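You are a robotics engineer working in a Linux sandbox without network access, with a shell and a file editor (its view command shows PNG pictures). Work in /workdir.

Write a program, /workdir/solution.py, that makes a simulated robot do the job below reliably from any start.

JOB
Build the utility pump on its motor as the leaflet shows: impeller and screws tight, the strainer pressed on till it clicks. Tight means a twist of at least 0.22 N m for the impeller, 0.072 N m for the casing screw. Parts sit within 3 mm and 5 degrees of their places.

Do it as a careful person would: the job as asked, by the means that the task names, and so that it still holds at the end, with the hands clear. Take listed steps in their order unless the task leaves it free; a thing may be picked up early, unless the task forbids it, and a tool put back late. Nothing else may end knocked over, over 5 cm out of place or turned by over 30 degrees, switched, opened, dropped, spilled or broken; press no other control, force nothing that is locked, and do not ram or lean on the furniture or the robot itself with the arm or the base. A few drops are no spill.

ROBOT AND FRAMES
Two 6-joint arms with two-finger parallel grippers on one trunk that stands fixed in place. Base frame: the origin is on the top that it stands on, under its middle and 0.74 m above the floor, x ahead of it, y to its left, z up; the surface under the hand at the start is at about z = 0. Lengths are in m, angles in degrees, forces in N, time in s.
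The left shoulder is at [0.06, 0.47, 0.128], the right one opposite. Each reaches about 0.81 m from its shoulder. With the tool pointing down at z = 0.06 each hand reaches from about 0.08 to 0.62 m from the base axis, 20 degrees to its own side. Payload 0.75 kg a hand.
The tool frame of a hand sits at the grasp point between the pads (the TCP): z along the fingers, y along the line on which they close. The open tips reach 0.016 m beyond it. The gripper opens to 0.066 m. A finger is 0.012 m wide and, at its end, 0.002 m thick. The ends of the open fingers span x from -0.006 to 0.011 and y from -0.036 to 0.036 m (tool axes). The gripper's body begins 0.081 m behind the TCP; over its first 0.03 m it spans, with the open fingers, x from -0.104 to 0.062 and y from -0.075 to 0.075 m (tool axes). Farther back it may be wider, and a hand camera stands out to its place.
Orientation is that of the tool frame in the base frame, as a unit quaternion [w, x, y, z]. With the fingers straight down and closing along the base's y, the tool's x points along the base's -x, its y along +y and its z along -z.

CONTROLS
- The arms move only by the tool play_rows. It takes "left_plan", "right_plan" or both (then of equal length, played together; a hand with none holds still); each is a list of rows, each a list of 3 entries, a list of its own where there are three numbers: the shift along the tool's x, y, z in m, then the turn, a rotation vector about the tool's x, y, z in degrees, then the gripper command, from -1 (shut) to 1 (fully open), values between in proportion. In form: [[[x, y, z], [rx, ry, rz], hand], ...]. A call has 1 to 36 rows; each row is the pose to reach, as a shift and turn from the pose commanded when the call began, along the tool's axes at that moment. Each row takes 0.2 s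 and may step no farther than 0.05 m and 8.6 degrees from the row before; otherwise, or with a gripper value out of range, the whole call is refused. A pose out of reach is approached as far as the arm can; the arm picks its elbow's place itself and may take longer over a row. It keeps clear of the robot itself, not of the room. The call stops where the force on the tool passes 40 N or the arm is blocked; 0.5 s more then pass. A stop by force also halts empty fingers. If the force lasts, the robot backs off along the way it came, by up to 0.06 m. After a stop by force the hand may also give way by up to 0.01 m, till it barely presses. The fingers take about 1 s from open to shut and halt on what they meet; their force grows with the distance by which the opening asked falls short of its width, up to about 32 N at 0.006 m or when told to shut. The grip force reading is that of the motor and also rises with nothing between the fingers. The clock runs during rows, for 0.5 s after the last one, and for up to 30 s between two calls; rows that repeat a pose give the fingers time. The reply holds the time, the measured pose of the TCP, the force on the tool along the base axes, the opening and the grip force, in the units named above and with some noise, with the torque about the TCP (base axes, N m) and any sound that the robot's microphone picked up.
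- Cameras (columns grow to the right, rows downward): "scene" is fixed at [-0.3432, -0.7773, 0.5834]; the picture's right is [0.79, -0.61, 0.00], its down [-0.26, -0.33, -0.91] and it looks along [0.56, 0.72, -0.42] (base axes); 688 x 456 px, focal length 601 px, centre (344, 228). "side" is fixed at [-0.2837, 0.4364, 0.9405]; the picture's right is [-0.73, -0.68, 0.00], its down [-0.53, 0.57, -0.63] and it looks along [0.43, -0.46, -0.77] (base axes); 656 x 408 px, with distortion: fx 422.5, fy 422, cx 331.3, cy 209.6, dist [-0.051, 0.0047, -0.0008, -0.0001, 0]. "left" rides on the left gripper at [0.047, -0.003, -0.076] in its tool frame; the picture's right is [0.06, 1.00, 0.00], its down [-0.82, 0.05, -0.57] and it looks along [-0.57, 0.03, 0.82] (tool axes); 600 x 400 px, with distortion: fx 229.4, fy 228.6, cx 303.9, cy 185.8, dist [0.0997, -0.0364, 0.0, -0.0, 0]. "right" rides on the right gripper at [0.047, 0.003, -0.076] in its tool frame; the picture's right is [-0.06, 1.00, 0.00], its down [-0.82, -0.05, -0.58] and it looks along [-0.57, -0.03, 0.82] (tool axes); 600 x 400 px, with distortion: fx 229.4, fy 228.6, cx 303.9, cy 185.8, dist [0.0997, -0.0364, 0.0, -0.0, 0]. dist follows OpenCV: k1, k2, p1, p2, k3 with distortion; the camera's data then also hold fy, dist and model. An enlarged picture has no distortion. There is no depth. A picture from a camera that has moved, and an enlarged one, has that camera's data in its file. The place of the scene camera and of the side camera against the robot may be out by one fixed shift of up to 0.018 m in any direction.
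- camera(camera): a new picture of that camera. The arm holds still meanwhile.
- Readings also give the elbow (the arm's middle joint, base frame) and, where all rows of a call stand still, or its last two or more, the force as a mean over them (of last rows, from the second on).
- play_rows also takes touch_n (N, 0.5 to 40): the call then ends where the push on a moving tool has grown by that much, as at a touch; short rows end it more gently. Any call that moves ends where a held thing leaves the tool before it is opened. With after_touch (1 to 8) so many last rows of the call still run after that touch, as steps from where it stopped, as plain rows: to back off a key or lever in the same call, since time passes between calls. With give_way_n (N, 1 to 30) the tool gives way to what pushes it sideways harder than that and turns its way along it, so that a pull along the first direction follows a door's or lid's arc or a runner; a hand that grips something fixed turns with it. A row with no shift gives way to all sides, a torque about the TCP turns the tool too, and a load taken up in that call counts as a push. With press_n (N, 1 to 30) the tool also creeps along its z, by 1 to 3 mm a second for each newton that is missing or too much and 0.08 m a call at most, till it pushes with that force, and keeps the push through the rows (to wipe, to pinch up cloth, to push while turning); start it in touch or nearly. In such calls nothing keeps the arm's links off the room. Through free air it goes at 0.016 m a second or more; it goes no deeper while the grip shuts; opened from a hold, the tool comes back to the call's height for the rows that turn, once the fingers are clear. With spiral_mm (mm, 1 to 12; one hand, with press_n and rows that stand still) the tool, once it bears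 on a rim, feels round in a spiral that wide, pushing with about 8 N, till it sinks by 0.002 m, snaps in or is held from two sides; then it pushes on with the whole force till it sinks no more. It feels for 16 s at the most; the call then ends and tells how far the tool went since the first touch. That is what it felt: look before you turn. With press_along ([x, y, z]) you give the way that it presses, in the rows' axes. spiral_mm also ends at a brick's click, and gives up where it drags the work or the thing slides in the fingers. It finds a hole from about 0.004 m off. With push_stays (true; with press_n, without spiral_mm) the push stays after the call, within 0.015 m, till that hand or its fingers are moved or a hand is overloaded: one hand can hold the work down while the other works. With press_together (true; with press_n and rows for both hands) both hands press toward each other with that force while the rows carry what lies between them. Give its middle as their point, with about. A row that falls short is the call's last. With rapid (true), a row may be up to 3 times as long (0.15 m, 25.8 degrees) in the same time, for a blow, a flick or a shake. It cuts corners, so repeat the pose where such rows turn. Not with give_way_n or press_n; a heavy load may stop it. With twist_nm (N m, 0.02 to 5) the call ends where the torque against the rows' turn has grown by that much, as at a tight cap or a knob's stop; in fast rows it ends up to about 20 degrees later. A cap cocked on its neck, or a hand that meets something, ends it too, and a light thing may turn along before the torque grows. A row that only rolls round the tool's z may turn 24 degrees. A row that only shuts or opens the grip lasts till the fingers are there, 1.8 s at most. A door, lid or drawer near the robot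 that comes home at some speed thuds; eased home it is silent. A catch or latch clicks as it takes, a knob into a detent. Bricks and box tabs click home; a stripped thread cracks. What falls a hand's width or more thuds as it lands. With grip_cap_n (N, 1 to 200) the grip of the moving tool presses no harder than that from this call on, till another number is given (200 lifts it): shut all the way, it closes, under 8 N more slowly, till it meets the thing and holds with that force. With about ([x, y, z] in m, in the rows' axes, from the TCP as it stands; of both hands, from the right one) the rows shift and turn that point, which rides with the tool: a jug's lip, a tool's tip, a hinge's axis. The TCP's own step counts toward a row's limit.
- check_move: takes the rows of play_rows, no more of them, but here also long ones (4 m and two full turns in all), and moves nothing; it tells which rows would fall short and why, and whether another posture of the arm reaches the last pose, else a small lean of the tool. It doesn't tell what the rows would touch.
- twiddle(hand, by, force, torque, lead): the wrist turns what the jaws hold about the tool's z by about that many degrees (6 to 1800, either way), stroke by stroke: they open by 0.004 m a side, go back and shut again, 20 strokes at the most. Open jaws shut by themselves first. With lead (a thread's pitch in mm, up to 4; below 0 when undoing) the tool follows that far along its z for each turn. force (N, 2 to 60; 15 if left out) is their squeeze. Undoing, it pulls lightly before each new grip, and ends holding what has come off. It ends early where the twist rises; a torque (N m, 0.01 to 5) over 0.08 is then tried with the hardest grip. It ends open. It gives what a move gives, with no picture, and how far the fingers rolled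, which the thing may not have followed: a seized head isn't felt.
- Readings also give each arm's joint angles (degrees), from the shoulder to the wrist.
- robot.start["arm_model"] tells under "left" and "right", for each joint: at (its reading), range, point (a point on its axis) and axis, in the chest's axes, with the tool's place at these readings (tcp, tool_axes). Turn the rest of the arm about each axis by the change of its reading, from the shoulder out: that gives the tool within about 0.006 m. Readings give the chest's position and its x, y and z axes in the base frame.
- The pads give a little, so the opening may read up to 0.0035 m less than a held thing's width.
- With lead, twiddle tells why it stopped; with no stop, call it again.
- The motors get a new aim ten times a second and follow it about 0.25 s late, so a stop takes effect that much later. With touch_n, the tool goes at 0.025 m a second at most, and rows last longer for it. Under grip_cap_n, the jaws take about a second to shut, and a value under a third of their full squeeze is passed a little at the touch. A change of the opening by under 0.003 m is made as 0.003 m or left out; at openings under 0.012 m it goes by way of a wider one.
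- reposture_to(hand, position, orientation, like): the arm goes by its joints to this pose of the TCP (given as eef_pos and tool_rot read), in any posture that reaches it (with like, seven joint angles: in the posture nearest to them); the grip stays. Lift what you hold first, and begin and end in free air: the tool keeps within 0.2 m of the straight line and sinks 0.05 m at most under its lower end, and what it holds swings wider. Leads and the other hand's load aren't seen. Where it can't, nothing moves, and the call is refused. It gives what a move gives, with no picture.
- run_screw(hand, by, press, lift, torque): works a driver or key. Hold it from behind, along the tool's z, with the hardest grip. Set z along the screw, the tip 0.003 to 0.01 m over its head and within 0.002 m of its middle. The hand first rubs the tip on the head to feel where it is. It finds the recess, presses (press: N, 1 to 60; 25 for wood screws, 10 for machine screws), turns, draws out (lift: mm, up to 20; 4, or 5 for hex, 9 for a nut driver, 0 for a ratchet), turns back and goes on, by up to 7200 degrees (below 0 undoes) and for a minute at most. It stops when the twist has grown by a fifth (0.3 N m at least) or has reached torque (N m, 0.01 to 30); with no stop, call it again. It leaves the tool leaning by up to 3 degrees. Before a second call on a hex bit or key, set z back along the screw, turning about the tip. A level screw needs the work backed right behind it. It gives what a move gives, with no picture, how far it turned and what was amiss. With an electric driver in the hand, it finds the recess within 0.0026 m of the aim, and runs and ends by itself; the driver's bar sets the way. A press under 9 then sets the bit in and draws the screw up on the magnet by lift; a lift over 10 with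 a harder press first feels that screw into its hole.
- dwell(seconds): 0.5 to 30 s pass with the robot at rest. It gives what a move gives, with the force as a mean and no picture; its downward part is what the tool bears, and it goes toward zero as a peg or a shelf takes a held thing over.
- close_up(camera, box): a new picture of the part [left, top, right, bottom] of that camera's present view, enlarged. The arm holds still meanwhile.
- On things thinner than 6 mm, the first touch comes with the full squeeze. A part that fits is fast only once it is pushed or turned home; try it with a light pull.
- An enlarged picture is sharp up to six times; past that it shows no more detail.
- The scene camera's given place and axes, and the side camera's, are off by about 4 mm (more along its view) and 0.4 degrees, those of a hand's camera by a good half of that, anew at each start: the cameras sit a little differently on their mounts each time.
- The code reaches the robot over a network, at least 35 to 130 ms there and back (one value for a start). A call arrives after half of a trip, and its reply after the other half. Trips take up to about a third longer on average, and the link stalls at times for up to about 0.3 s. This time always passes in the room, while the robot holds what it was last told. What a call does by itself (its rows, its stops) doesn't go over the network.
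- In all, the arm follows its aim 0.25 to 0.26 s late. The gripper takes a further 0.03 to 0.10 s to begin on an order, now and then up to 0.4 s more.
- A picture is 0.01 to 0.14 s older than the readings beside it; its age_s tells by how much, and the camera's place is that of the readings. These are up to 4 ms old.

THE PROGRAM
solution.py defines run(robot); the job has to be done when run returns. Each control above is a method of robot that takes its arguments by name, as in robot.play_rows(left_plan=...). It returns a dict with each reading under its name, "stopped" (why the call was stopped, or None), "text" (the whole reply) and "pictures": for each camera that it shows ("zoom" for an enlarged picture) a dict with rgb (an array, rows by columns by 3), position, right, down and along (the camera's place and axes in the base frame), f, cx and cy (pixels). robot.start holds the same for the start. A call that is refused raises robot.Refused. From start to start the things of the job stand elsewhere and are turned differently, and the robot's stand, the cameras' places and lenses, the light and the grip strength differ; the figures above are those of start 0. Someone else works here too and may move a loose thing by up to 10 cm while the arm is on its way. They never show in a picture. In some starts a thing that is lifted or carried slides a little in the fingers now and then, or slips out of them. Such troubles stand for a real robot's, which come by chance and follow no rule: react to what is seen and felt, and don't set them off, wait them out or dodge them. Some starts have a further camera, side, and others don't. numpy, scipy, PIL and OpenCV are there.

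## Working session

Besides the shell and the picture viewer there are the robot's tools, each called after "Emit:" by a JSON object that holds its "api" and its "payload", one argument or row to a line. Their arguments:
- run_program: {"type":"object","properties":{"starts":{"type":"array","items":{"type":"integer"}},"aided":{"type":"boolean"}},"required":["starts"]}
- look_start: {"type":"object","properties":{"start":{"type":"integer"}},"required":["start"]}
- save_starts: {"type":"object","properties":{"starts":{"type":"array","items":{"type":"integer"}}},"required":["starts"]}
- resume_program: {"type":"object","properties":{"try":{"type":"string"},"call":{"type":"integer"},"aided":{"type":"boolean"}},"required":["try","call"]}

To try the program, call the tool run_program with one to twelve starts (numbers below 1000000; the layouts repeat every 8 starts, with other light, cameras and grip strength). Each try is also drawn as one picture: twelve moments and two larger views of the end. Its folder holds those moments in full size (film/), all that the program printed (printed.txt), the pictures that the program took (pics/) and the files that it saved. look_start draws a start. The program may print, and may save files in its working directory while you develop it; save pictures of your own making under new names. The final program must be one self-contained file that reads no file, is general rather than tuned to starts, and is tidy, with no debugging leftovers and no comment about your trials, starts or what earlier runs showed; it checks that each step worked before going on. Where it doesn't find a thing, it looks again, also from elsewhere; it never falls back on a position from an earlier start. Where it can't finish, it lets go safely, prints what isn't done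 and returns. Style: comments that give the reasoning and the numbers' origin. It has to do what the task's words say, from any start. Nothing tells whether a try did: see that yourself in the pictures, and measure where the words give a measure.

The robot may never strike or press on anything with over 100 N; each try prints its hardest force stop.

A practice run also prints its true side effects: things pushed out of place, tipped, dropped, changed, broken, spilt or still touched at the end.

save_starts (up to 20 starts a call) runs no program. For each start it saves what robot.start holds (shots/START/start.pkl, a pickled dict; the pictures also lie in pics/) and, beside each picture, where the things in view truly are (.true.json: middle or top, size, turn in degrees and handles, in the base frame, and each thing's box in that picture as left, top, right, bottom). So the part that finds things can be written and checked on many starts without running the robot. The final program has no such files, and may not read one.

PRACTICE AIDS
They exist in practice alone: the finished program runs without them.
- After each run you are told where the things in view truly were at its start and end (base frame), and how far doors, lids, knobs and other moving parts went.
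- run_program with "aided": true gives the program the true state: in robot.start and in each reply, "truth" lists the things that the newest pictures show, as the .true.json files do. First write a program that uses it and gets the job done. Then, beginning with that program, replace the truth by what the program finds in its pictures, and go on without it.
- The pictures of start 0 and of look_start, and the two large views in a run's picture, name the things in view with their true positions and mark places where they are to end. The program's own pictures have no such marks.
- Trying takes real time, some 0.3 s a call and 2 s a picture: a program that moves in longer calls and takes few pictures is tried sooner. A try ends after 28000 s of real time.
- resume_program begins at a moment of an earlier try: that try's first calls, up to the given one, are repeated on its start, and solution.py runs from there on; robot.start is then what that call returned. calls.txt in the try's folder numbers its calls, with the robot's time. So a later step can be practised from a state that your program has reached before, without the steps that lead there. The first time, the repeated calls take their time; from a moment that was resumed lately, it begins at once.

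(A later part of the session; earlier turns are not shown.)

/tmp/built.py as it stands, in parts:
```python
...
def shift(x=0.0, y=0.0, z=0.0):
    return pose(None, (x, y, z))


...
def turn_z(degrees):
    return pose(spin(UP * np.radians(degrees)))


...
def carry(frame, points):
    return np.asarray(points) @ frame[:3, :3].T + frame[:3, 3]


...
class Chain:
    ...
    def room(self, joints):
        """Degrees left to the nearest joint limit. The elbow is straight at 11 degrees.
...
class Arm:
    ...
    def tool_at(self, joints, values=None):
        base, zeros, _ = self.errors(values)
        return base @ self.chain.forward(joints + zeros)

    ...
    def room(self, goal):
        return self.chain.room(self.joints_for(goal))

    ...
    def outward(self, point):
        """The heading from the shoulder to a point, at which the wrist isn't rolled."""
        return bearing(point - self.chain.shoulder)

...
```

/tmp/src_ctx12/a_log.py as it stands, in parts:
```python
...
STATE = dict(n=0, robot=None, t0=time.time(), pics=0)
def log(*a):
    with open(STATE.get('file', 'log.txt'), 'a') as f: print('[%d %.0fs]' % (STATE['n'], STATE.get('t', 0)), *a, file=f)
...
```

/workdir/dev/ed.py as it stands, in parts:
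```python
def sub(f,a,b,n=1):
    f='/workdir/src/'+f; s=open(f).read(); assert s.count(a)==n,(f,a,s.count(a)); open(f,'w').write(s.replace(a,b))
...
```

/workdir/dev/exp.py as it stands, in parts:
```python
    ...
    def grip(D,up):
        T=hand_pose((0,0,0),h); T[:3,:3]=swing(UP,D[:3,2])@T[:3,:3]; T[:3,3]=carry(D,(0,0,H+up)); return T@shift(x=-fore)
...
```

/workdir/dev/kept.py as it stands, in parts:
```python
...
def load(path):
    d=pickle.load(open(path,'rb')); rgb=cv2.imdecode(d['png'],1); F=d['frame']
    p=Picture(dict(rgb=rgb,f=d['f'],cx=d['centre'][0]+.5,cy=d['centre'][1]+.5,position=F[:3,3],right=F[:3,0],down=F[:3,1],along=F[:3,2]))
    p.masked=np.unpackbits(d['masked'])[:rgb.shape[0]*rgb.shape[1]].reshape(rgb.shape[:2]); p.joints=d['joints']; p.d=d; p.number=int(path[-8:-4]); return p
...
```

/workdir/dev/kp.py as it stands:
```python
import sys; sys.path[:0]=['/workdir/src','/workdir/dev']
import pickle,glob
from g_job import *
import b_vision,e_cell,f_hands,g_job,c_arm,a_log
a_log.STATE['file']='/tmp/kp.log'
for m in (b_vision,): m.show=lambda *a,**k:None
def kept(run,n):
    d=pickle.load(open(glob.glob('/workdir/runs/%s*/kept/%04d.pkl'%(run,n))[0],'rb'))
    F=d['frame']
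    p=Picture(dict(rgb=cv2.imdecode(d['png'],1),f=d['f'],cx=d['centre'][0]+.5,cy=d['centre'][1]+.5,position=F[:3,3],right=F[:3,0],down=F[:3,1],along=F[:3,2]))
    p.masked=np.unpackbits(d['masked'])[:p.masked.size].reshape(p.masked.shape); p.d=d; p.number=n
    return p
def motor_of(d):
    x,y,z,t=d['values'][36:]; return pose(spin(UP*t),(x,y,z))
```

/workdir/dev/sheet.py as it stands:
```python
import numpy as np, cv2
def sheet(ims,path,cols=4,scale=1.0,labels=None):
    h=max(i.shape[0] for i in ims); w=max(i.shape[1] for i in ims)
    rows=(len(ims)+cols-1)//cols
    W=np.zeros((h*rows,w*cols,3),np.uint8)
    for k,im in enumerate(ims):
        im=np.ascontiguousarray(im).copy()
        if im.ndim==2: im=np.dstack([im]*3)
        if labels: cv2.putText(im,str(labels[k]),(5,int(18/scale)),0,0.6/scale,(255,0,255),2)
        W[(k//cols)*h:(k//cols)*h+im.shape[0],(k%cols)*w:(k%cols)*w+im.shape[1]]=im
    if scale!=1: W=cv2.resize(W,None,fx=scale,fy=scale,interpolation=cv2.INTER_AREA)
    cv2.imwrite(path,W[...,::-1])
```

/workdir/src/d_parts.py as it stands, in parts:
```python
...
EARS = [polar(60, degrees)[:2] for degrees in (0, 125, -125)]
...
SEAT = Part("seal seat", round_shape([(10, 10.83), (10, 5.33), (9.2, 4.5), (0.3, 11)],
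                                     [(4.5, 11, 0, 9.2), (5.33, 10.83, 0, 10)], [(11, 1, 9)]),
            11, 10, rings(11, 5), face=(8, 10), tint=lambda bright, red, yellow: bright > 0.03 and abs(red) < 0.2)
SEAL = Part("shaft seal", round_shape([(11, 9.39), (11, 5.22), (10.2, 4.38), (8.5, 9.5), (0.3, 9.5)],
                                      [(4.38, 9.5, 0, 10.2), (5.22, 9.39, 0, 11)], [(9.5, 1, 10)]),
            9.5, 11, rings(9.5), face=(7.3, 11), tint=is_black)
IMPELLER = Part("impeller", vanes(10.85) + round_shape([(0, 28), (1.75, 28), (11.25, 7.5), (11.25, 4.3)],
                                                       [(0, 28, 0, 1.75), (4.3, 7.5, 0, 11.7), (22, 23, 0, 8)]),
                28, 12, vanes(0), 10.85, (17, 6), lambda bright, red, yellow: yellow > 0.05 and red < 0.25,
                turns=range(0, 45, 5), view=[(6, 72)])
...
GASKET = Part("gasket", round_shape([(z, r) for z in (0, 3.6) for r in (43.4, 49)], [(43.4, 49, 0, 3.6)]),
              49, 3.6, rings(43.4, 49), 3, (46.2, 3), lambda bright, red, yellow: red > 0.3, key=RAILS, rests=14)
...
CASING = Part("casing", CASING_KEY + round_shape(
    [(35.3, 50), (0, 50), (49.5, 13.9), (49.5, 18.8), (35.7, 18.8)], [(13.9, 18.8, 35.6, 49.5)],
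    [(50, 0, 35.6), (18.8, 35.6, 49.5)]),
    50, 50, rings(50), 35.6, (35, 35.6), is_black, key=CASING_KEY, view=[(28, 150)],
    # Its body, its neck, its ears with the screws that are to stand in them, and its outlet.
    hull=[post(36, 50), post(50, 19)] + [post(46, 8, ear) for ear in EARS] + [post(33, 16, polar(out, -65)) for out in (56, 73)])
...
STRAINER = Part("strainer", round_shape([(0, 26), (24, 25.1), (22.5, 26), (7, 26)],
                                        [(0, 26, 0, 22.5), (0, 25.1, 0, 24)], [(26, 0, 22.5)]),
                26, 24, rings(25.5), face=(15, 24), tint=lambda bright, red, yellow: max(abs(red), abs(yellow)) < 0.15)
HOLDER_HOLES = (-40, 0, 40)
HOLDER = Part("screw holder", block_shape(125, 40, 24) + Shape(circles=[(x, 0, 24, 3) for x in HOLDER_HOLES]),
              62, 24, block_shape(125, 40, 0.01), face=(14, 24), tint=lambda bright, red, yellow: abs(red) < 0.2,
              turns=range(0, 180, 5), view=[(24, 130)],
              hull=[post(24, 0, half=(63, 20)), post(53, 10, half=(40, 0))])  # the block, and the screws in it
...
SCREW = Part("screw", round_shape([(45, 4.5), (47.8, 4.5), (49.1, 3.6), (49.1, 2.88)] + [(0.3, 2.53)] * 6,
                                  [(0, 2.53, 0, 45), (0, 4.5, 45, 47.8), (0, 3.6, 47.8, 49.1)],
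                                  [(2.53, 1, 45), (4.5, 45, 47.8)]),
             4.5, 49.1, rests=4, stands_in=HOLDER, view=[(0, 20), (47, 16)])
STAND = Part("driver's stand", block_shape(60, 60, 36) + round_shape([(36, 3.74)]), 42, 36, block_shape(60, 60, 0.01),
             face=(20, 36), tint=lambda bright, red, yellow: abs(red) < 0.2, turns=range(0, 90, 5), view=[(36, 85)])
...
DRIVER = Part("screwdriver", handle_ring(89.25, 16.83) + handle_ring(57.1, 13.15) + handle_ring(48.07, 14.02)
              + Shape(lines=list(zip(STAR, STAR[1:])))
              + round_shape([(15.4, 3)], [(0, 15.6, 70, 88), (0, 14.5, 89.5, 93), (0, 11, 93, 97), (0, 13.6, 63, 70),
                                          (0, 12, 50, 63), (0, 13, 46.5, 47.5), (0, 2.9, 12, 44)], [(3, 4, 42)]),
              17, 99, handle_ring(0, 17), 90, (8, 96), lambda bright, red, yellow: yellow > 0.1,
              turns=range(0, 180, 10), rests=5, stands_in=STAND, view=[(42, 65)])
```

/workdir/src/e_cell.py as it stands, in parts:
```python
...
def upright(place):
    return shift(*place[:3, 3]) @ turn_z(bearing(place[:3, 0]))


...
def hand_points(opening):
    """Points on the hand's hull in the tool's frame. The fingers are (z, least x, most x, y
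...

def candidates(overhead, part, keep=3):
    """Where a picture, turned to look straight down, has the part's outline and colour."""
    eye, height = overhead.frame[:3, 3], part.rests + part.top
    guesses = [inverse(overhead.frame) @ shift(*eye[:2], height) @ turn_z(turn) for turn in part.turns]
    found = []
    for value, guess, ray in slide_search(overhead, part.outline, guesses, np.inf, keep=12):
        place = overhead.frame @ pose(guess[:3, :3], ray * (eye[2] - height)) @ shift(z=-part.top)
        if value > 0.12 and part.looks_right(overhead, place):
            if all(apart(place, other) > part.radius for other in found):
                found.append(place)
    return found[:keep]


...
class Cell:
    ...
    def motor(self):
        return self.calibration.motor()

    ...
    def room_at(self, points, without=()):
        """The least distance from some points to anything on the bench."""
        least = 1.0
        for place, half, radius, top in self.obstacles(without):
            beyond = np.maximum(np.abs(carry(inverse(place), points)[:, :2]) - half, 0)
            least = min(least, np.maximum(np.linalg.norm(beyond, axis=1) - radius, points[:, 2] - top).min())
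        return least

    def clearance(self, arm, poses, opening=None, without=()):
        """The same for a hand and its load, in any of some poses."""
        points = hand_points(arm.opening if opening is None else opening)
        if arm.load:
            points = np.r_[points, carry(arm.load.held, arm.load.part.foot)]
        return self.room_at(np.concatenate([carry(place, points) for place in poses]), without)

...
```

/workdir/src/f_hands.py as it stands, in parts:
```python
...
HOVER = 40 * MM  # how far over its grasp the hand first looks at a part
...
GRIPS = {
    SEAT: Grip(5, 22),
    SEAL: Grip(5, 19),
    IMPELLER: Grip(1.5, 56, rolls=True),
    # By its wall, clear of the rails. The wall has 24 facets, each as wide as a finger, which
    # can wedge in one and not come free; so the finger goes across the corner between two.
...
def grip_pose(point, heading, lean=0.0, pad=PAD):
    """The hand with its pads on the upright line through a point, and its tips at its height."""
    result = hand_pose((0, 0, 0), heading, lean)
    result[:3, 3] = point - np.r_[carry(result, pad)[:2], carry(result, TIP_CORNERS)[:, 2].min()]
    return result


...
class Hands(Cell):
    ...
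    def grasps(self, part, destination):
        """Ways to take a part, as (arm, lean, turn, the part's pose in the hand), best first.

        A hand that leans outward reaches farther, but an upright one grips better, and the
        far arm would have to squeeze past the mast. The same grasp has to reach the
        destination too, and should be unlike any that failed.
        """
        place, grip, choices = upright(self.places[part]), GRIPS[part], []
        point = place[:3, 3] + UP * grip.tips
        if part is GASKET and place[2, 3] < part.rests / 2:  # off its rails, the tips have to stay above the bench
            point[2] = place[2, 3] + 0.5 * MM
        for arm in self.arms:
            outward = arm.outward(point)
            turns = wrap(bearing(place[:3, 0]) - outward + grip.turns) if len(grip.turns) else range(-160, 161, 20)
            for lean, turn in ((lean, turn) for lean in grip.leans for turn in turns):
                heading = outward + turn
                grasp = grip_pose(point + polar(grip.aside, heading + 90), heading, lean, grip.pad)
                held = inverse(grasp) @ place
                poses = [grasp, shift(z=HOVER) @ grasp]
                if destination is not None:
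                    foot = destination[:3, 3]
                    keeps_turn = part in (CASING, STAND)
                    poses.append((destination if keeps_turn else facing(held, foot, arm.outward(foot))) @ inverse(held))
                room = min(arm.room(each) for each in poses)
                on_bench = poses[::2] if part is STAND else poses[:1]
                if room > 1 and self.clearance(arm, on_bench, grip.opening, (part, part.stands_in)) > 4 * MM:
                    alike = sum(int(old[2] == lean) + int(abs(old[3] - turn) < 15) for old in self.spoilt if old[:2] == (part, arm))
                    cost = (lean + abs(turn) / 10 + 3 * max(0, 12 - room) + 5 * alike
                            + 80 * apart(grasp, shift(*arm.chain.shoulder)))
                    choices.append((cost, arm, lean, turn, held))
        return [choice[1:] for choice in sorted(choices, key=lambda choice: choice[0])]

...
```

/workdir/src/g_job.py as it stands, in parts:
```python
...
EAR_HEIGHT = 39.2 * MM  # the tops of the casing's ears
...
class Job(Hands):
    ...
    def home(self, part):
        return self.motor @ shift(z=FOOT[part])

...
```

```bash
cd /workdir; cat > dev/mast.py <<'E'
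import sys,glob,cv2,pickle,numpy as np; sys.path[:0]=['/workdir/dev']
from sheet import sheet
def proj(v,P):
    d=np.atleast_2d(P)-v['position']; z=d@v['along']; return np.c_[v['cx']+v['f']*(d@v['right'])/z,v['cy']+v['f']*(d@v['down'])/z]
x0,slope,half=[float(a) for a in sys.argv[1:4]]
ims=[]
for s in (3,1,5,4):
    v=pickle.load(open('shots/%d/start.pkl'%s,'rb'))['pictures']['scene']; v={k:(np.array(x) if k!='rgb' else x) for k,x in v.items()}
    k=3; im=cv2.resize(v['rgb'],None,fx=k,fy=k,interpolation=cv2.INTER_CUBIC).copy()
    def line(P,c):
        q=(proj(v,np.array(P,float))*k).astype(np.int32); cv2.polylines(im,[q],False,c,1,cv2.LINE_AA)
    for dx in(-half,half):
        for dy in(-half,half): line([(x0+dx+slope*(z-0.13),dy,z) for z in(0.13,0.6)],(0,255,0))
    for z,r in((0,0.047),(0.05,0.047),(0.09,0.04),(0.13,0.03)): line([(r*np.cos(a),r*np.sin(a),z) for a in np.linspace(0,6.3,30)],(255,0,255))
    c=(proj(v,np.array([-0.03,0,0.2]))[0]*k).astype(int); h=int(v['f']*k*0.25/np.linalg.norm(v['position']-(0,0,.2)))
    im=cv2.copyMakeBorder(im,h,h,h,h,0)[c[1]:c[1]+2*h,c[0]+h//2:c[0]+h*3//2]
    ims.append(cv2.resize(im,(330,660),interpolation=cv2.INTER_AREA))
sheet(ims,'/workdir/v/a.png',4,1)
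E
python3 dev/mast.py -0.01 -0.35 0.015
```

```text
(no output)
```

View /workdir/v/a.png

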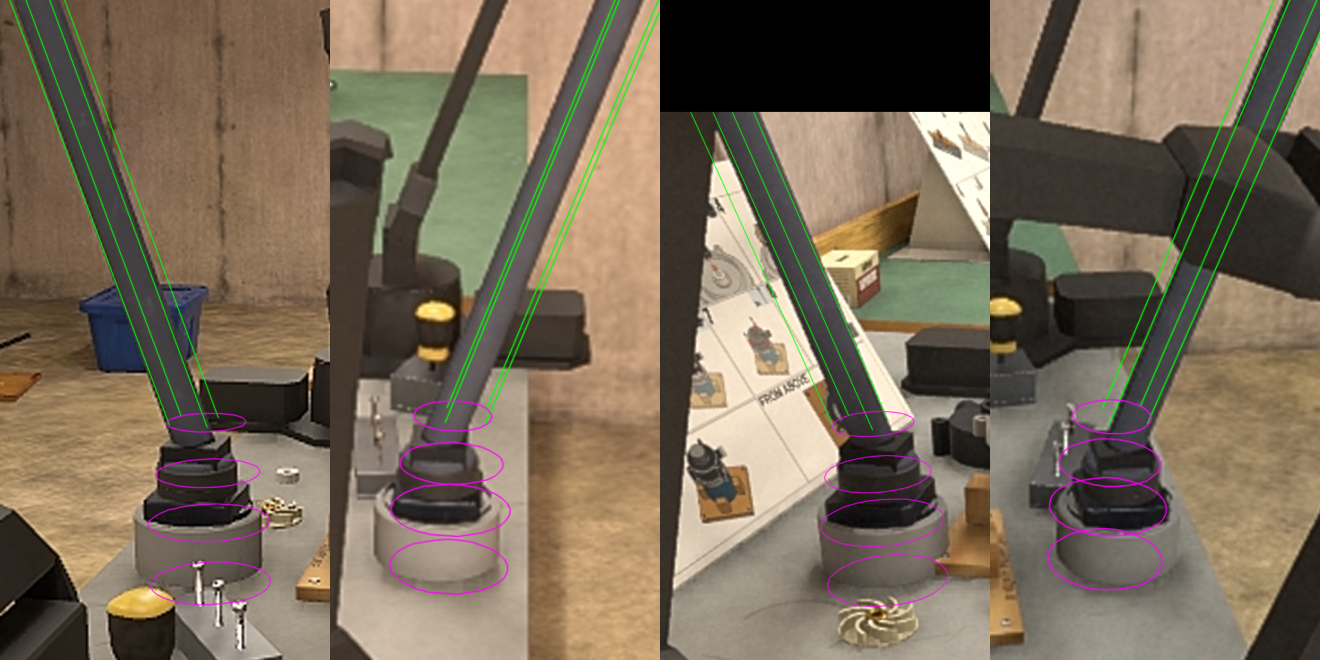

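```bash
cd /workdir; cat dev/sess.py | head -40; cat > dev/mast2.py <<'E'
import sys,re,glob; sys.path[:0]=['/workdir/src','/workdir/dev']
from kp import *
from sess import *
def mast(P):
    pole=np.linalg.norm(np.maximum(np.abs(P[:,:2]-np.outer(-0.011-0.36*(P[:,2]-0.13),(1,0)))-0.016,0),axis=1)*0.94
    r=np.linalg.norm(P[:,:2],axis=1)
    return min(pole.min(),np.maximum(r-0.051,P[:,2]-0.07).min(),np.maximum(r-0.035,P[:,2]-0.115).min())
class R: Refused=Exception
for d in sys.argv[1:]:
    f=sorted(glob.glob('/workdir/runs/%s/ck_s5.pkl'%d))[0]
    R.start=pickle.load(open('/workdir/shots/%d/start.pkl'%(int(d.split('start')[1])%8),'rb'))
    c=Job(R); st=pickle.load(open(sorted(glob.glob('/workdir/runs/%s/kept/*.pkl'%d))[-1],'rb')); c.calibration.values=st['values']
    steps={int(l[1:].split()[0]):int(l.split('STEP ')[1].split()[0]) for l in open('/workdir/runs/%s/log.txt'%d) if 'STEP' in l}
    last={}; worst={}
    for l in open('/workdir/runs/%s/moves.txt'%d):
        w=l.split(); n=int(w[0]); arm=c.arms[w[1]=='right']; j=np.radians(np.array(w[9:15],float)); o=float(w[15]); s=steps[max(k for k in steps if k<=n)]
        js=[j]
        if arm in last and np.abs(j-last[arm])[:5].max()<0.03: js=np.linspace(last[arm],j,20)
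        last[arm]=j; m=min(mast(carry(arm.tool_at(q),hand_points(o))) for q in js)
        if m<worst.get(s,(1,))[0]: worst[s]=(m,n,w[1][0])
    print(d[-3:],' '.join('s%d:%.0f(%s%d)'%(s,v[0]/MM,v[2],v[1]) for s,v in worst.items() if v[0]<0.03))
E
python3 dev/mast2.py 073_start10{0,1,2,3,4,5,6,7} 063_start{74,82,90}
```

```text
import sys; sys.path[:0]=['/workdir/src','/workdir/dev']
import pickle,os,glob,importlib,copyreg
from a_log import *
import d_parts
def _part(n): return getattr(d_parts,{'MOTOR_TOP':'MOTOR'}.get(n,n))
def _red(p): return _part,([k for k,v in vars(d_parts).items() if v is p][0],)
copyreg.pickle(d_parts.Part,_red)
def save(c,tag,**extra):
    robots=[a.robot for a in c.arms]
    for a in c.arms: a.robot=None
    pickle.dump((c,STATE['n'],extra),open('ck_%s.pkl'%tag,'wb')); log('CHECKPOINT',tag,'call',STATE['n'])
    for a,r in zip(c.arms,robots): a.robot=r
def restore(robot,run,tag):
    c,n,extra=pickle.load(open(glob.glob('/workdir/runs/%s*/ck_%s.pkl'%(run,tag))[0],'rb')); STATE['n']=n
    for a in c.arms: a.robot=robot; a.note(robot.start)
    return c
def truth(robot,name):
    import numpy as np
    return [(np.array(t['centre']),t['yaw'],t['tilt']) for t in robot.truth if t['name']==name]
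100 s6:11(r436)
101 s2:17(l131) s3:2(r168) s9:13(l466)
102 s3:26(l186)
103 s6:7(r402)
104 
105 
106 s0:25(r40) s7:0(l504)
107 s3:1(l221) s8:17(r479)
t74 s0:21(r40) s7:-5(l485) s11:19(l697)
t82 s0:22(r40) s7:20(l452) s8:8(r518) s11:21(l719)
t90 s0:24(r40) s7:0(l484) s8:0(r545) s11:20(l723)
```

```bash
cd /workdir; cat > dev/grasp_table.py <<'E'
import sys,re,glob; sys.path[:0]=[sys.argv[1],'/workdir/dev']
import pickle, numpy as np
from g_job import *
import a_log; a_log.STATE['file']='/tmp/kp.log'
import sess
for s in range(104,112):
    c,n,_=pickle.load(open('/workdir/runs/073_start%d/ck_s0.pkl'%s,'rb')); out=[]
    if DRIVER not in c.places: c.places[DRIVER]=shift(.028,-.31,.005)@turn_z(82)
    def one(part,dest,tag):
        g=c.grasps(part,dest); out.append('%s:%s'%(tag,'%s%d/%d(%d)'%(g[0][0].name[0],g[0][1],g[0][2],len(g)) if g else 'NONE')); c.places.pop(part)
    for part,h in((SEAT,31),(SEAL,21),(IMPELLER,9),(GASKET,22),(CASING,33)): one(part,shift(z=h*MM)@c.home(part),part.name[-4:])
    for ear,x in enumerate(HOLDER_HOLES):
        c.places[SCREW]=upright(c.places[HOLDER])@shift(x*MM,0,SCREW.rests); one(SCREW,shift(z=20*MM)@c.motor@shift(*EARS[ear]*MM,EAR_HEIGHT),'s%d'%ear)
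    one(DRIVER,None,'drv'); one(STRAINER,shift(z=17*MM)@c.home(STRAINER),'str')
    print('L%d'%(s%8),' '.join(out))
E
cp -r src /tmp/src_076; python3 dev/grasp_table.py /tmp/src_076; cat > /tmp/e2.py <<'E'
import sys; sys.path[:0]=['/workdir/dev']
from ed import sub
sub('e_cell.py','''def candidates(overhead''','''def room_at_mast(points):
    """The least distance from some points to the robot's mast: a square pole that leans back
    by 20 degrees, on a stepped round foot. The sizes are the scene camera's, plus 2 mm. The
    robot's own check leaves no margin for the errors of its joints."""
    axis = np.outer(0.036 - 0.36 * points[:, 2], (1, 0))
    pole = np.linalg.norm(np.maximum(np.abs(points[:, :2] - axis) - 17 * MM, 0), axis=1)
    out = np.linalg.norm(points[:, :2], axis=1)
    foot = [np.maximum(out - radius * MM, points[:, 2] - top * MM) for radius, top in ((52, 72), (35, 117))]
    return float(np.min([np.where(points[:, 2] > 0.1, pole * np.cos(np.radians(20)), 1.0)] + foot))


def candidates(overhead''')
sub('e_cell.py','''        """The least distance from some points to anything on the bench."""
        least = 1.0
''','''        """The least distance from some points to anything on the bench."""
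        least = room_at_mast(points)
''')
sub('f_hands.py','''                room = min(arm.room(each) for each in poses)
                on_bench = poses[::2] if part is STAND else poses[:1]
                if room > 1 and self.clearance(arm, on_bench, grip.opening, (part, part.stands_in)) > 4 * MM:
''','''                room = min(arm.room(each) for each in poses)
                on_bench = poses[::2] if part is STAND else poses[:1]
                clear = min(self.clearance(arm, on_bench, grip.opening, (part, part.stands_in)),
                            *(room_at_mast(carry(each, hand_points(grip.opening))) for each in poses))
                if room > 1 and clear > 4 * MM:
''')
sub('f_hands.py','''                    cost = (lean + abs(turn) / 10 + 3 * max(0, 12 - room) + 5 * alike
''','''                    cost = (lean + abs(turn) / 10 + 3 * max(0, 12 - room) + max(0, 15 - clear / MM) + 5 * alike
''')
E
python3 /tmp/e2.py; echo; time python3 dev/grasp_table.py /workdir/src
```

```text
L0 seat:l0/0(85) seal:l0/0(85) ller:l0/0(11) sket:l0/29(40) sing:r0/0(67) s0:r8/0(90) s1:r16/0(61) s2:r0/0(78) drv:r0/18(2) str:r0/0(84)
L1 seat:l0/0(88) seal:l0/0(79) ller:l0/0(17) sket:l0/11(40) sing:r0/0(65) s0:r8/0(71) s1:r16/0(62) s2:r0/0(113) drv:r0/-19(2) str:r0/0(85)
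L2 seat:l0/0(84) seal:l0/0(85) ller:l0/0(17) sket:l0/37(40) sing:r8/20(38) s0:r16/0(58) s1:r24/0(53) s2:r0/0(121) drv:r0/-2(1) str:r8/0(68)
L3 seat:l0/0(85) seal:l0/0(84) ller:l0/0(17) sket:l0/31(40) sing:r0/0(67) s0:r8/0(67) s1:r16/0(59) s2:r0/0(104) drv:r0/-13(2) str:r0/0(85)
L4 seat:l0/0(85) seal:l0/0(79) ller:l0/0(17) sket:l0/16(40) sing:r0/0(66) s0:r8/0(76) s1:r16/0(70) s2:r0/0(140) drv:r0/19(2) str:r0/0(84)
L5 seat:r8/0(95) seal:r8/0(55) ller:r0/0(34) sket:r0/42(40) sing:l0/0(83) s0:l0/0(93) s1:l0/0(84) s2:l0/0(83) drv:l0/-73(2) str:l0/0(85)
L6 seat:l0/0(88) seal:l0/0(85) ller:l0/0(17) sket:l0/7(40) sing:r0/0(70) s0:r8/0(63) s1:r16/0(59) s2:r0/0(104) drv:r0/2(1) str:r0/0(85)
L7 seat:l0/0(84) seal:l0/0(95) ller:l0/0(17) sket:l0/-1(35) sing:r0/0(64) s0:r8/0(63) s1:r16/0(66) s2:r0/0(113) drv:r0/9(2) str:r0/0(85)

L0 seat:l0/0(85) seal:l0/0(85) ller:l0/60(11) sket:l0/29(40) sing:r0/0(67) s0:r8/0(83) s1:r16/0(61) s2:r0/0(78) drv:r0/18(2) str:r0/0(84)
L1 seat:l0/0(88) seal:l0/20(79) ller:l0/0(17) sket:l0/11(40) sing:r0/0(65) s0:r8/0(71) s1:r16/0(62) s2:r0/0(99) drv:r0/-19(2) str:r0/0(85)
L2 seat:l0/0(84) seal:l0/0(85) ller:l0/40(17) sket:l0/37(40) sing:r8/20(38) s0:r16/0(58) s1:r24/0(44) s2:r0/80(61) drv:r0/-2(1) str:r8/0(68)
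L3 seat:l0/0(85) seal:l0/0(84) ller:l0/40(7) sket:l0/31(40) sing:r0/0(67) s0:r8/0(67) s1:r16/0(59) s2:r0/0(99) drv:r0/-13(2) str:r0/0(85)
L4 seat:l0/0(85) seal:l0/40(79) ller:l0/0(17) sket:l0/16(40) sing:r0/0(66) s0:r8/0(76) s1:r16/0(58) s2:r0/-20(95) drv:r0/19(2) str:r0/0(84)
L5 seat:r8/0(95) seal:r8/0(51) ller:r0/-140(11) sket:r0/42(40) sing:l0/0(83) s0:l0/0(93) s1:l0/0(84) s2:l0/0(83) drv:l0/-73(2) str:l0/0(85)
L6 seat:l0/0(88) seal:l0/0(85) ller:l0/0(17) sket:l0/7(40) sing:r0/0(70) s0:r8/0(63) s1:r16/0(59) s2:r0/0(104) drv:r0/2(1) str:r0/0(85)
L7 seat:l0/0(84) seal:l0/0(94) ller:l0/0(17) sket:l0/-1(35) sing:r0/0(64) s0:r8/0(63) s1:r16/0(66) s2:r0/-40(75) drv:r0/9(2) str:r0/0(85)
real	1m29.718s
user	1m29.439s
sys	0m0.044s
```

```bash
cd /workdir; python3 - <<'E'
import sys; sys.path[:0]=['/workdir/dev']
from ed import sub
sub('f_hands.py','''                clear = min(self.clearance(arm, on_bench, grip.opening, (part, part.stands_in)),
                            *(room_at_mast(carry(each, hand_points(grip.opening))) for each in poses))
                if room > 1 and clear > 4 * MM:
''','''                by_mast = min(room_at_mast(carry(each, hull)) for each in poses)
                if room > 1 and min(by_mast, self.clearance(arm, on_bench, grip.opening, (part, part.stands_in))) > 4 * MM:
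''')
sub('f_hands.py','max(0, 15 - clear / MM)','max(0, 12 - by_mast / MM)')
sub('f_hands.py','''        point = place[:3, 3] + UP * grip.tips
''','''        point, hull = place[:3, 3] + UP * grip.tips, hand_points(grip.opening)
''')
E
cat > /tmp/t2.py <<'E'
import sys; sys.path[:0]=['/workdir/src','/workdir/dev']
import pickle
from g_job import *
import sess
for s,part,a in((109,IMPELLER,1),(107,IMPELLER,0),(106,SCREW,1)):
    c,n,_=pickle.load(open('/workdir/runs/073_start%d/ck_s0.pkl'%s,'rb')); arm=c.arms[a]; grip=GRIPS[part]
    p=c.places[part] if part is not SCREW else c.places[HOLDER]@shift(40*MM,0,SCREW.rests)
    if part is SCREW: p=min([c.places[HOLDER]@shift(x*MM,0,SCREW.rests) for x in(-40,40)],key=lambda q:abs(q[1,3]))
    pt=p[:3,3]+UP*grip.tips
    for lean in grip.leans[:3]:
        print(s,part.name,lean,' '.join('%d:%.0f'%(t,min(room_at_mast(carry(shift(z=h)@grip_pose(pt,arm.outward(pt)+t,lean,grip.pad),hand_points(grip.opening))) for h in(0,HOVER))/MM) for t in range(-160,161,20)))
E
python3 /tmp/t2.py; python3 dev/grasp_table.py /workdir/src
```

```text
109 impeller 0 -160:18 -140:16 -120:10 -100:-5 -80:-8 -60:-10 -40:-1 -20:1 0:0 20:0 40:0 60:6 80:-7 100:-8 120:-10 140:-1 160:20
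107 impeller 0 -160:19 -140:15 -120:2 -100:2 -80:1 -60:6 -40:-0 -20:-0 0:-0 20:-0 40:10 60:2 80:4 100:2 120:11 140:19 160:19
106 screw 0 -160:16 -140:14 -120:5 -100:12 -80:4 -60:4 -40:6 -20:0 0:0 20:0 40:0 60:3 80:12 100:5 120:8 140:16 160:16
106 screw 8 -160:8 -140:0 -120:0 -100:12 -80:7 -60:12 -40:9 -20:0 0:0 20:0 40:3 60:7 80:12 100:7 120:0 140:3 160:7
106 screw 16 -160:0 -140:0 -120:0 -100:12 -80:12 -60:20 -40:13 -20:10 0:14 20:7 40:14 60:13 80:12 100:3 120:0 140:-2 160:-2
L0 seat:l0/0(85) seal:l0/0(85) ller:l0/0(11) sket:l0/29(40) sing:r0/0(67) s0:r8/0(83) s1:r16/0(61) s2:r0/0(78) drv:r0/18(2) str:r0/0(84)
L1 seat:l0/0(88) seal:l0/0(79) ller:l0/0(17) sket:l0/11(40) sing:r0/0(65) s0:r8/0(71) s1:r16/0(62) s2:r0/0(99) drv:r0/-19(2) str:r0/0(85)
L2 seat:l0/0(84) seal:l0/0(85) ller:l0/0(17) sket:l0/37(40) sing:r8/20(38) s0:r16/0(58) s1:r24/0(44) s2:r0/80(61) drv:r0/-2(1) str:r8/0(68)
L3 seat:l0/0(85) seal:l0/0(84) ller:l0/40(7) sket:l0/31(40) sing:r0/0(67) s0:r8/0(67) s1:r16/0(59) s2:r0/0(99) drv:r0/-13(2) str:r0/0(85)
L4 seat:l0/0(85) seal:l0/0(79) ller:l0/0(17) sket:l0/16(40) sing:r0/0(66) s0:r8/0(76) s1:r16/0(58) s2:r0/-20(95) drv:r0/19(2) str:r0/0(84)
L5 seat:r8/0(95) seal:r8/0(51) ller:r0/60(11) sket:r0/42(40) sing:l0/0(83) s0:l0/0(93) s1:l0/0(84) s2:l0/0(83) drv:l0/-73(2) str:l0/0(85)
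L6 seat:l0/0(88) seal:l0/0(85) ller:l0/0(17) sket:l0/7(40) sing:r0/0(70) s0:r8/0(63) s1:r16/0(59) s2:r0/0(104) drv:r0/2(1) str:r0/0(85)
L7 seat:l0/0(84) seal:l0/0(94) ller:l0/0(17) sket:l0/-1(35) sing:r0/0(64) s0:r8/0(63) s1:r16/0(66) s2:r0/-40(75) drv:r0/9(2) str:r0/0(85)
```

```bash
cd /workdir; python3 - <<'E'
import sys; sys.path[:0]=['/workdir/dev']
from ed import sub
sub('f_hands.py','+ max(0, 12 - by_mast / MM)','+ 2 * max(0, 12 - by_mast / MM)')
E
cat > dev/earpics.py <<'E'
import sys,glob,cv2,json,numpy as np; sys.path[:0]=['/workdir/dev']
from sheet import sheet
run=sys.argv[1]; ims=[]
for s in map(int,sys.argv[2:]):
    m,t={2:((.126,.08),0),5:((.124,.07),180)}.get(s%8,((.176,.03),0))
    fs=sorted(glob.glob('/workdir/runs/%s_start%d/pics/*_zoom.json'%(run,s)),key=lambda f:int(f.split('/')[-1].split('_')[0]))
    for a in (0,125,-125):
        P=np.r_[np.array(m)+.06*np.array([np.cos(np.radians(a+t)),np.sin(np.radians(a+t))]),.142]
        for f in fs[::-1]:
            v=json.load(open(f)); d=P-v['position']; z=d@v['along']; u=np.array([v['cx']+v['f']*(d@v['right'])/z,v['cy']+v['f']*(d@v['down'])/z])
            if 0.14<z<0.2 and v['f']>750 and 150<u[0]<450 and 100<u[1]<400:
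                im=cv2.copyMakeBorder(cv2.imread(f[:-4]+'png'),100,100,100,100,0); x,y=u.astype(int)+100; im=im[y-100:y+80,x-90:x+90].copy()
                cv2.putText(im,'%d %s'%(s,f.split('/')[-1].split('_')[0]),(2,12),0,0.4,(255,0,255),1); ims.append(im[...,::-1]); break
        else: ims.append(np.zeros((180,180,3),np.uint8))
sheet(ims,'/workdir/v/a.png',9 if len(ims)>6 else 6,0.9)
E
python3 dev/earpics.py 076 113 114 115 119 120 123
```

```text
(no output)
```

View /workdir/v/a.png

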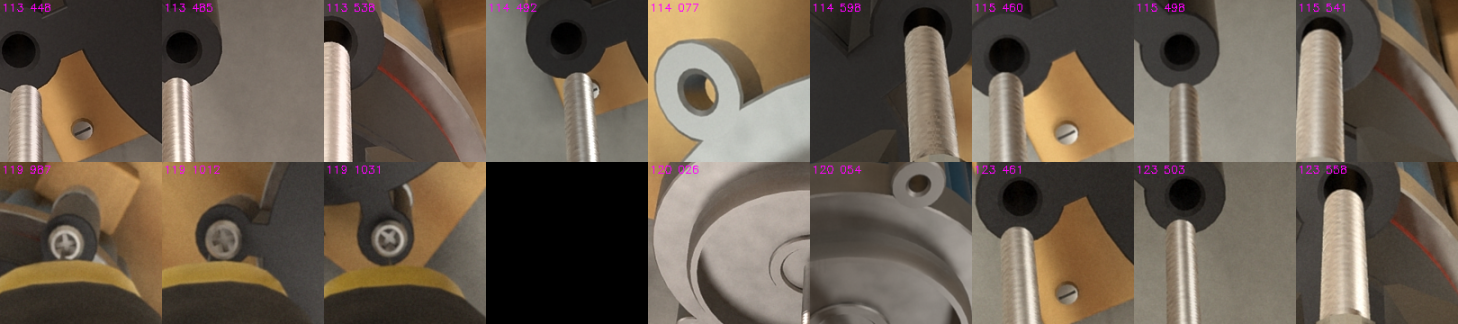

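```bash
cd /workdir; sed -i "s/v\['f'\]>750/v['f']>560/; s/0.14<z<0.2/0.15<z<0.21/; s/for f in fs\[::-1\]/for f in fs[::-1][8:45]/" dev/earpics.py; python3 dev/earpics.py 076 113 114 115 119 120 123
```

```text
(no output)
```

View /workdir/v/a.png

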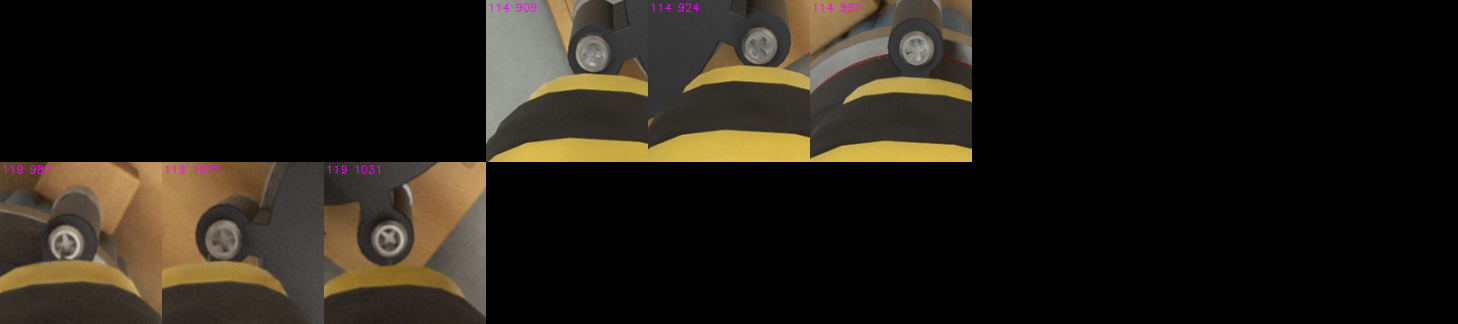

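```bash
cd /workdir; python3 - <<'E'
import glob,json,numpy as np
fs=sorted(glob.glob('/workdir/runs/076_start113/pics/*_zoom.json'),key=lambda f:int(f.split('/')[-1].split('_')[0]))
print(len(fs))
for f in fs[-26:-12]:
    v=json.load(open(f)); print(f.split('/')[-1][:4],np.round(v['position'],2),round(v['f']),end='; ')
E
```

```text
196
881_ [0.28 0.03 0.32] 756; 896_ [0.18 0.07 0.33] 756; 913_ [0.19 0.   0.32] 756; 929_ [0.28 0.03 0.32] 750; 947_ [0.18 0.07 0.33] 756; 961_ [0.19 0.01 0.32] 750; 973_ [ 0.02 -0.37  0.23] 733; 976_ [ 0.02 -0.36  0.24] 756; 979_ [ 0.02 -0.36  0.21] 756; 984_ [ 0.02 -0.36  0.2 ] 756; 990_ [ 0.02 -0.36  0.2 ] 756; 993_ [ 0.02 -0.36  0.19] 756; 1000 [ 0.04 -0.39  0.27] 1217; 1001 [ 0.04 -0.39  0.27] 1069; 
```

```bash
cd /workdir; cat > dev/earpics.py <<'E'
import sys,glob,cv2,json,numpy as np; sys.path[:0]=['/workdir/dev']
from sheet import sheet
run=sys.argv[1]; ims=[]
for s in map(int,sys.argv[2:]):
    fs=sorted(glob.glob('/workdir/runs/%s_start%d/pics/*_zoom.json'%(run,s)),key=lambda f:int(f.split('/')[-1].split('_')[0]))
    got=[]
    for f in fs[::-1][8:60]:
        v=json.load(open(f)); p=np.array(v['position'])
        if 0.295<p[2]<0.345 and v['f']<900 and -0.1<p[1]<0.2 and all(np.linalg.norm(p-q)>0.03 for q,_ in got) and len(got)<3:
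            im=cv2.imread(f[:-4]+'png'); y=(im[...,2].astype(int)-im[...,0]>45)
            if y.mean()>0.05: got.append((p,f))
    for p,f in got[::-1]:
        im=cv2.imread(f[:-4]+'png')[::-1,::-1][190:400,195:405].copy()
        cv2.putText(im,'%d %s'%(s,f.split('/')[-1].split('_')[0]),(2,12),0,0.45,(255,0,255),1); ims.append(im[...,::-1])
sheet(ims,'/workdir/v/a.png',9 if len(ims)>12 else 6,0.8)
E
python3 dev/earpics.py 076 113 115 120 123
```

```text
(no output)
```

View /workdir/v/a.png

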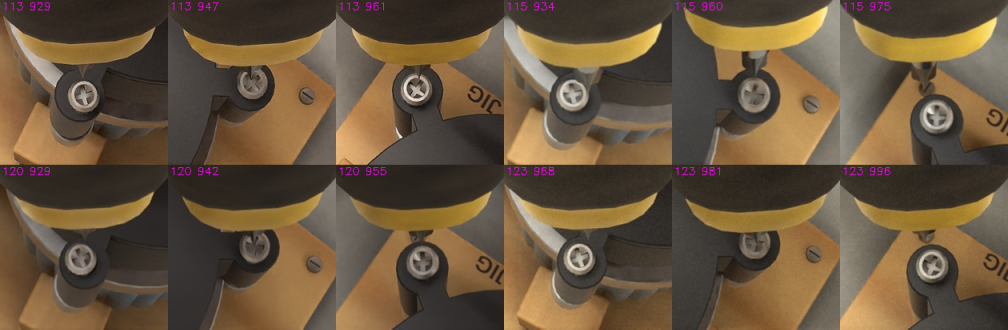

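```bash
cd /workdir; awk '$1>=790 && $1<=925 {printf "%s:%s%s ",$1,$2,($4=="play_rows"?"":"["substr($4,1,5)"]")}' runs/076_start115/calls.txt
```

```text
790:986.0 791:986.1[check] 792:989.5 793:989.5[close] 794:991.5 795:991.6[close] 796:993.0 797:993.8 798:995.1 799:995.2[close] 800:999.0 801:999.1[close] 802:999.9[check] 803:1005.7 804:1006.5 805:1007.3 806:1007.3[close] 807:1009.2 808:1011.0 809:1012.8 810:1014.6 811:1015.7 812:1016.9 813:1017.7 814:1025.5 815:1032.8 816:1034.4 817:1037.4 818:1038.2 819:1038.2[close] 820:1040.2 821:1041.9 822:1043.7 823:1045.0 824:1046.2 825:1047.0 826:1056.4 827:1061.6 828:1063.2 829:1064.0[repos] 830:1064.2[check] 831:1070.6 832:1071.4 833:1072.1 834:1072.2[close] 835:1074.1 836:1075.9 837:1077.2 838:1078.4 839:1079.2 840:1087.0 841:1095.1 842:1096.5 843:1099.5 844:1100.3 845:1100.3[close] 846:1102.3 847:1104.1 848:1106.0 849:1107.8 850:1109.1 851:1110.4 852:1111.2 853:1121.6 854:1123.0 855:1123.8[repos] 856:1124.0[check] 857:1128.4 858:1129.3 859:1130.1 860:1130.2[close] 861:1132.2 862:1133.9 863:1135.1 864:1136.4 865:1137.1 866:1144.9 867:1151.2 868:1152.8 869:1153.6[repos] 870:1153.8[check] 871:1160.2 872:1160.9 873:1161.7 874:1161.7[close] 875:1163.7 876:1165.5 877:1167.2 878:1168.6 879:1169.8 880:1170.5 881:1176.0 882:1177.5 883:1178.3[repos] 884:1178.5[check] 885:1182.6 886:1183.4 887:1184.2 888:1184.2[close] 889:1186.4 890:1188.1 891:1189.5 892:1190.7 893:1191.5 894:1199.2 895:1206.6 896:1208.0 897:1211.0 898:1211.7 899:1211.8[close] 900:1214.2 901:1216.0 902:1217.8 903:1219.6 904:1220.9 905:1222.2 906:1223.0 907:1227.0 908:1228.4 909:1229.2[repos] 910:1229.3[check] 911:1231.2 912:1232.0 913:1232.7 914:1232.8[close] 915:1234.7 916:1236.5 917:1238.3 918:1240.1 919:1241.8 920:1243.0 921:1244.2 922:1244.9 923:1246.8 924:1248.3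 925:1249.1[repos] 
```

```bash
cd /workdir; cat > solution.py <<'E'
def run(robot):
    seen={}
    for cam in ('scene','right'):
        for t in robot.camera(camera=cam).get('truth',[]):
            if t['name']=='casing screw': seen[tuple(round(x,2) for x in t['centre'][:2])]=(t['centre'][2],t['yaw'],t['foot_top_z'])
    print(seen); print(robot.start['text'][-260:])
E
```

```text
(no output)
```

Emit:
{"api": "resume_program", "payload": {
  "try": "076_start115",
  "call": 853,
  "aided": true
}}

```text
start 115: the program ran to its end; ended at 1122 s after 2 calls; force stops 0; side effects: up driver is still touched; picture: runs/078_start115/film.png
truly, at the start (base frame, m): seal seat middle [0.017, 0.243, 0.005], turned -60.0 degrees; shaft seal middle [0.064, 0.308, 0.006], turned -68.0 degrees; casing gasket middle [0.202, 0.353, 0.016], turned -91.0 degrees; volute casing middle [0.23, -0.197, 0.025], turned -76.0 degrees; impeller middle [0.028, 0.124, 0.006], turned -103.0 degrees; casing screw middle [0.041, -0.136, 0.029], turned -55.0 degrees; casing screw middle [0.064, -0.169, 0.029], turned -55.0 degrees; casing screw middle [0.087, -0.201, 0.029], turned -55.0 degrees; inlet strainer middle [0.194, -0.35, 0.012], turned -104.0 degrees; leaflet middle [0.449, -0.073, 0.133], turned -93.0 degrees; gasket rest middle [0.202, 0.353, 0.007], turned -91.0 degrees; screw holder middle [0.064, -0.169, 0.012], turned -55.0 degrees; stubby screwdriver middle [0.064, -0.308, 0.054], turned 52.0 degrees; driver holder middle [0.064, -0.312, 0.018], turned -118.0 degrees
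truly, at the end (base frame, m): seal seat middle [0.176, 0.03, 0.105], turned -34.0 degrees; shaft seal middle [0.176, 0.03, 0.116], turned -55.0 degrees; casing gasket middle [0.176, 0.029, 0.102], turned -158.0 degrees; volute casing middle [0.185, 0.019, 0.129], turned -90.0 degrees; impeller middle [0.176, 0.03, 0.127], turned 36.0 degrees; casing screw middle [0.142, 0.079, 0.12], turned -66.0 degrees; casing screw middle [0.236, 0.03, 0.119], turned 36.0 degrees; inlet strainer middle [0.194, -0.35, 0.012], turned -104.0 degrees; stubby screwdriver middle [0.139, 0.073, 0.189], turned 90.0 degrees; gasket rest middle [0.202, 0.352, 0.007], turned -91.0 degrees; screw holder middle [0.064, -0.169, 0.012], turned -55.0 degrees; leaflet middle [0.449, -0.073, 0.133], turned -93.0 degrees; driver holder middle [0.064, -0.312, 0.018], turned -118.0 degrees
{(0.14, 0.08): (0.12, -66.0, [0.095, 0.144]), (0.24, 0.03): (0.119, 36.0, [0.095, 0.144])}
 turn about the tool's z of: [210.0, -140.0]
chest position: [-0.0002, -0.0, 0.1278]
chest axes: [[1.0, 0.0, 0.0], [0.0, 1.0, 0.0], [0.0, 0.0, 1.0]]
stopped in row 29 (right hand): the torque grew by the amount asked; the commanded pose is now the measured one
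```

Emit:
{"api": "resume_program", "payload": {
  "try": "076_start115",
  "call": 895,
  "aided": true
}}

```text
start 115: the program ran to its end; ended at 1205 s after 2 calls; force stops 0; side effects: up driver is still touched; picture: runs/079_start115/film.png
truly, at the start (base frame, m): seal seat middle [0.017, 0.243, 0.005], turned -60.0 degrees; shaft seal middle [0.064, 0.308, 0.006], turned -68.0 degrees; casing gasket middle [0.202, 0.353, 0.016], turned -91.0 degrees; volute casing middle [0.23, -0.197, 0.025], turned -76.0 degrees; impeller middle [0.028, 0.124, 0.006], turned -103.0 degrees; casing screw middle [0.041, -0.136, 0.029], turned -55.0 degrees; casing screw middle [0.064, -0.169, 0.029], turned -55.0 degrees; casing screw middle [0.087, -0.201, 0.029], turned -55.0 degrees; inlet strainer middle [0.194, -0.35, 0.012], turned -104.0 degrees; leaflet middle [0.449, -0.073, 0.133], turned -93.0 degrees; gasket rest middle [0.202, 0.353, 0.007], turned -91.0 degrees; screw holder middle [0.064, -0.169, 0.012], turned -55.0 degrees; stubby screwdriver middle [0.064, -0.308, 0.054], turned 52.0 degrees; driver holder middle [0.064, -0.312, 0.018], turned -118.0 degrees
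truly, at the end (base frame, m): casing gasket middle [0.176, 0.029, 0.102], turned -158.0 degrees; volute casing middle [0.185, 0.019, 0.129], turned -90.0 degrees; impeller middle [0.176, 0.03, 0.127], turned 36.0 degrees; casing screw middle [0.142, 0.079, 0.119], turned -75.0 degrees; casing screw middle [0.236, 0.03, 0.119], turned 34.0 degrees; inlet strainer middle [0.194, -0.35, 0.012], turned -104.0 degrees; stubby screwdriver middle [0.139, 0.073, 0.19], turned 86.0 degrees; gasket rest middle [0.202, 0.352, 0.007], turned -91.0 degrees; screw holder middle [0.064, -0.169, 0.012], turned -55.0 degrees; leaflet middle [0.449, -0.073, 0.133], turned -93.0 degrees; driver holder middle [0.064, -0.312, 0.018], turned -118.0 degrees
{(0.14, 0.08): (0.119, -75.0, [0.095, 0.144]), (0.24, 0.03): (0.119, 34.0, [0.095, 0.144])}
a turn about the tool's z of: [200.0, -150.0]
chest position: [-0.0002, -0.0, 0.1278]
chest axes: [[1.0, 0.0, 0.0], [0.0, 1.0, 0.0], [0.0, 0.0, 1.0]]
stopped in row 3 (right hand): the torque grew by the amount asked; the commanded pose is now the measured one
```

```bash
cd /workdir; cat > solution.py <<'E'
def run(robot):
    def yaw():
        return [(t['yaw'],t['centre'][2]) for cam in ('scene','right') for t in robot.camera(camera=cam).get('truth',[]) if t['name']=='casing screw' and t['centre'][1]>0.06][:1]
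    print(yaw(),robot.start['right_torque'])
    for k in range(8):
        r=robot.play_rows(right_plan=[[[0,0,0],[0,0,3],-1]]*3)
        print(yaw(),r['right_torque'][2],round(r['right_joint angles'][6],1),round(r['right_eef_pos'][2],4),'heard' in r['text'],end='; ')
E
```

```text
(no output)
```

Emit:
{"api": "resume_program", "payload": {
  "try": "076_start115",
  "call": 907,
  "aided": true
}}

```text
start 115: the program ran to its end; ended at 1239 s after 26 calls; force stops 0; side effects: up driver is still touched; picture: runs/080_start115/film.png
truly, at the start (base frame, m): seal seat middle [0.017, 0.243, 0.005], turned -60.0 degrees; shaft seal middle [0.064, 0.308, 0.006], turned -68.0 degrees; casing gasket middle [0.202, 0.353, 0.016], turned -91.0 degrees; volute casing middle [0.23, -0.197, 0.025], turned -76.0 degrees; impeller middle [0.028, 0.124, 0.006], turned -103.0 degrees; casing screw middle [0.041, -0.136, 0.029], turned -55.0 degrees; casing screw middle [0.064, -0.169, 0.029], turned -55.0 degrees; casing screw middle [0.087, -0.201, 0.029], turned -55.0 degrees; inlet strainer middle [0.194, -0.35, 0.012], turned -104.0 degrees; leaflet middle [0.449, -0.073, 0.133], turned -93.0 degrees; gasket rest middle [0.202, 0.353, 0.007], turned -91.0 degrees; screw holder middle [0.064, -0.169, 0.012], turned -55.0 degrees; stubby screwdriver middle [0.064, -0.308, 0.054], turned 52.0 degrees; driver holder middle [0.064, -0.312, 0.018], turned -118.0 degrees
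truly, at the end (base frame, m): casing gasket middle [0.176, 0.029, 0.102], turned -158.0 degrees; volute casing middle [0.185, 0.019, 0.129], turned -90.0 degrees; impeller middle [0.176, 0.03, 0.127], turned 36.0 degrees; casing screw middle [0.236, 0.03, 0.119], turned 34.0 degrees; inlet strainer middle [0.194, -0.35, 0.012], turned -104.0 degrees; stubby screwdriver middle [0.14, 0.069, 0.192], turned 75.0 degrees; gasket rest middle [0.202, 0.352, 0.007], turned -91.0 degrees; screw holder middle [0.064, -0.169, 0.012], turned -55.0 degrees; leaflet middle [0.449, -0.073, 0.133], turned -93.0 degrees; driver holder middle [0.064, -0.312, 0.018], turned -118.0 degrees
[(-75.0, 0.119)] [0.07, 0.02, 0.11]
[(-75.0, 0.119)] 0.05 -30.5 0.2295 False; [(-75.0, 0.119)] 0.14 -27.2 0.2271 False; [] 0.09 -24.4 0.2272 False; [] 0.11 -21.3 0.2262 False; [] 0.08 -18.3 0.2262 False; [] 0.08 -15.5 0.2263 False; [] 0.14 -12.4 0.2264 False; [] 0.08 -9.3 0.2268 False;
```

```bash
cd /workdir; cat > solution.py <<'E'
def run(robot):
    def yaw():
        for cam in ('scene','right'):
            T=robot.camera(camera=cam).get('truth',[])
            for t in T:
                if t['name']=='casing screw' and t['centre'][1]>0.06: return t['yaw']
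    print(yaw(),robot.start['right_torque'],robot.start['right_ft_force'])
    for k in range(20):
        r=robot.play_rows(right_plan=[[[0,0,0],[0,0,a],-1] for a in (2,4,6,6,6)])
        print('%.0f:%s t%.2f z%.1f'%(r['right_joint angles'][6],yaw(),r['right_torque'][2],r['right_eef_pos'][2]*1000),end='; ')
    robot.play_rows(right_plan=[[[0,0,-0.01*a],[0,0,0],-1] for a in (1,2,3,4,5)]); print(yaw())
E
```

```text
(no output)
```

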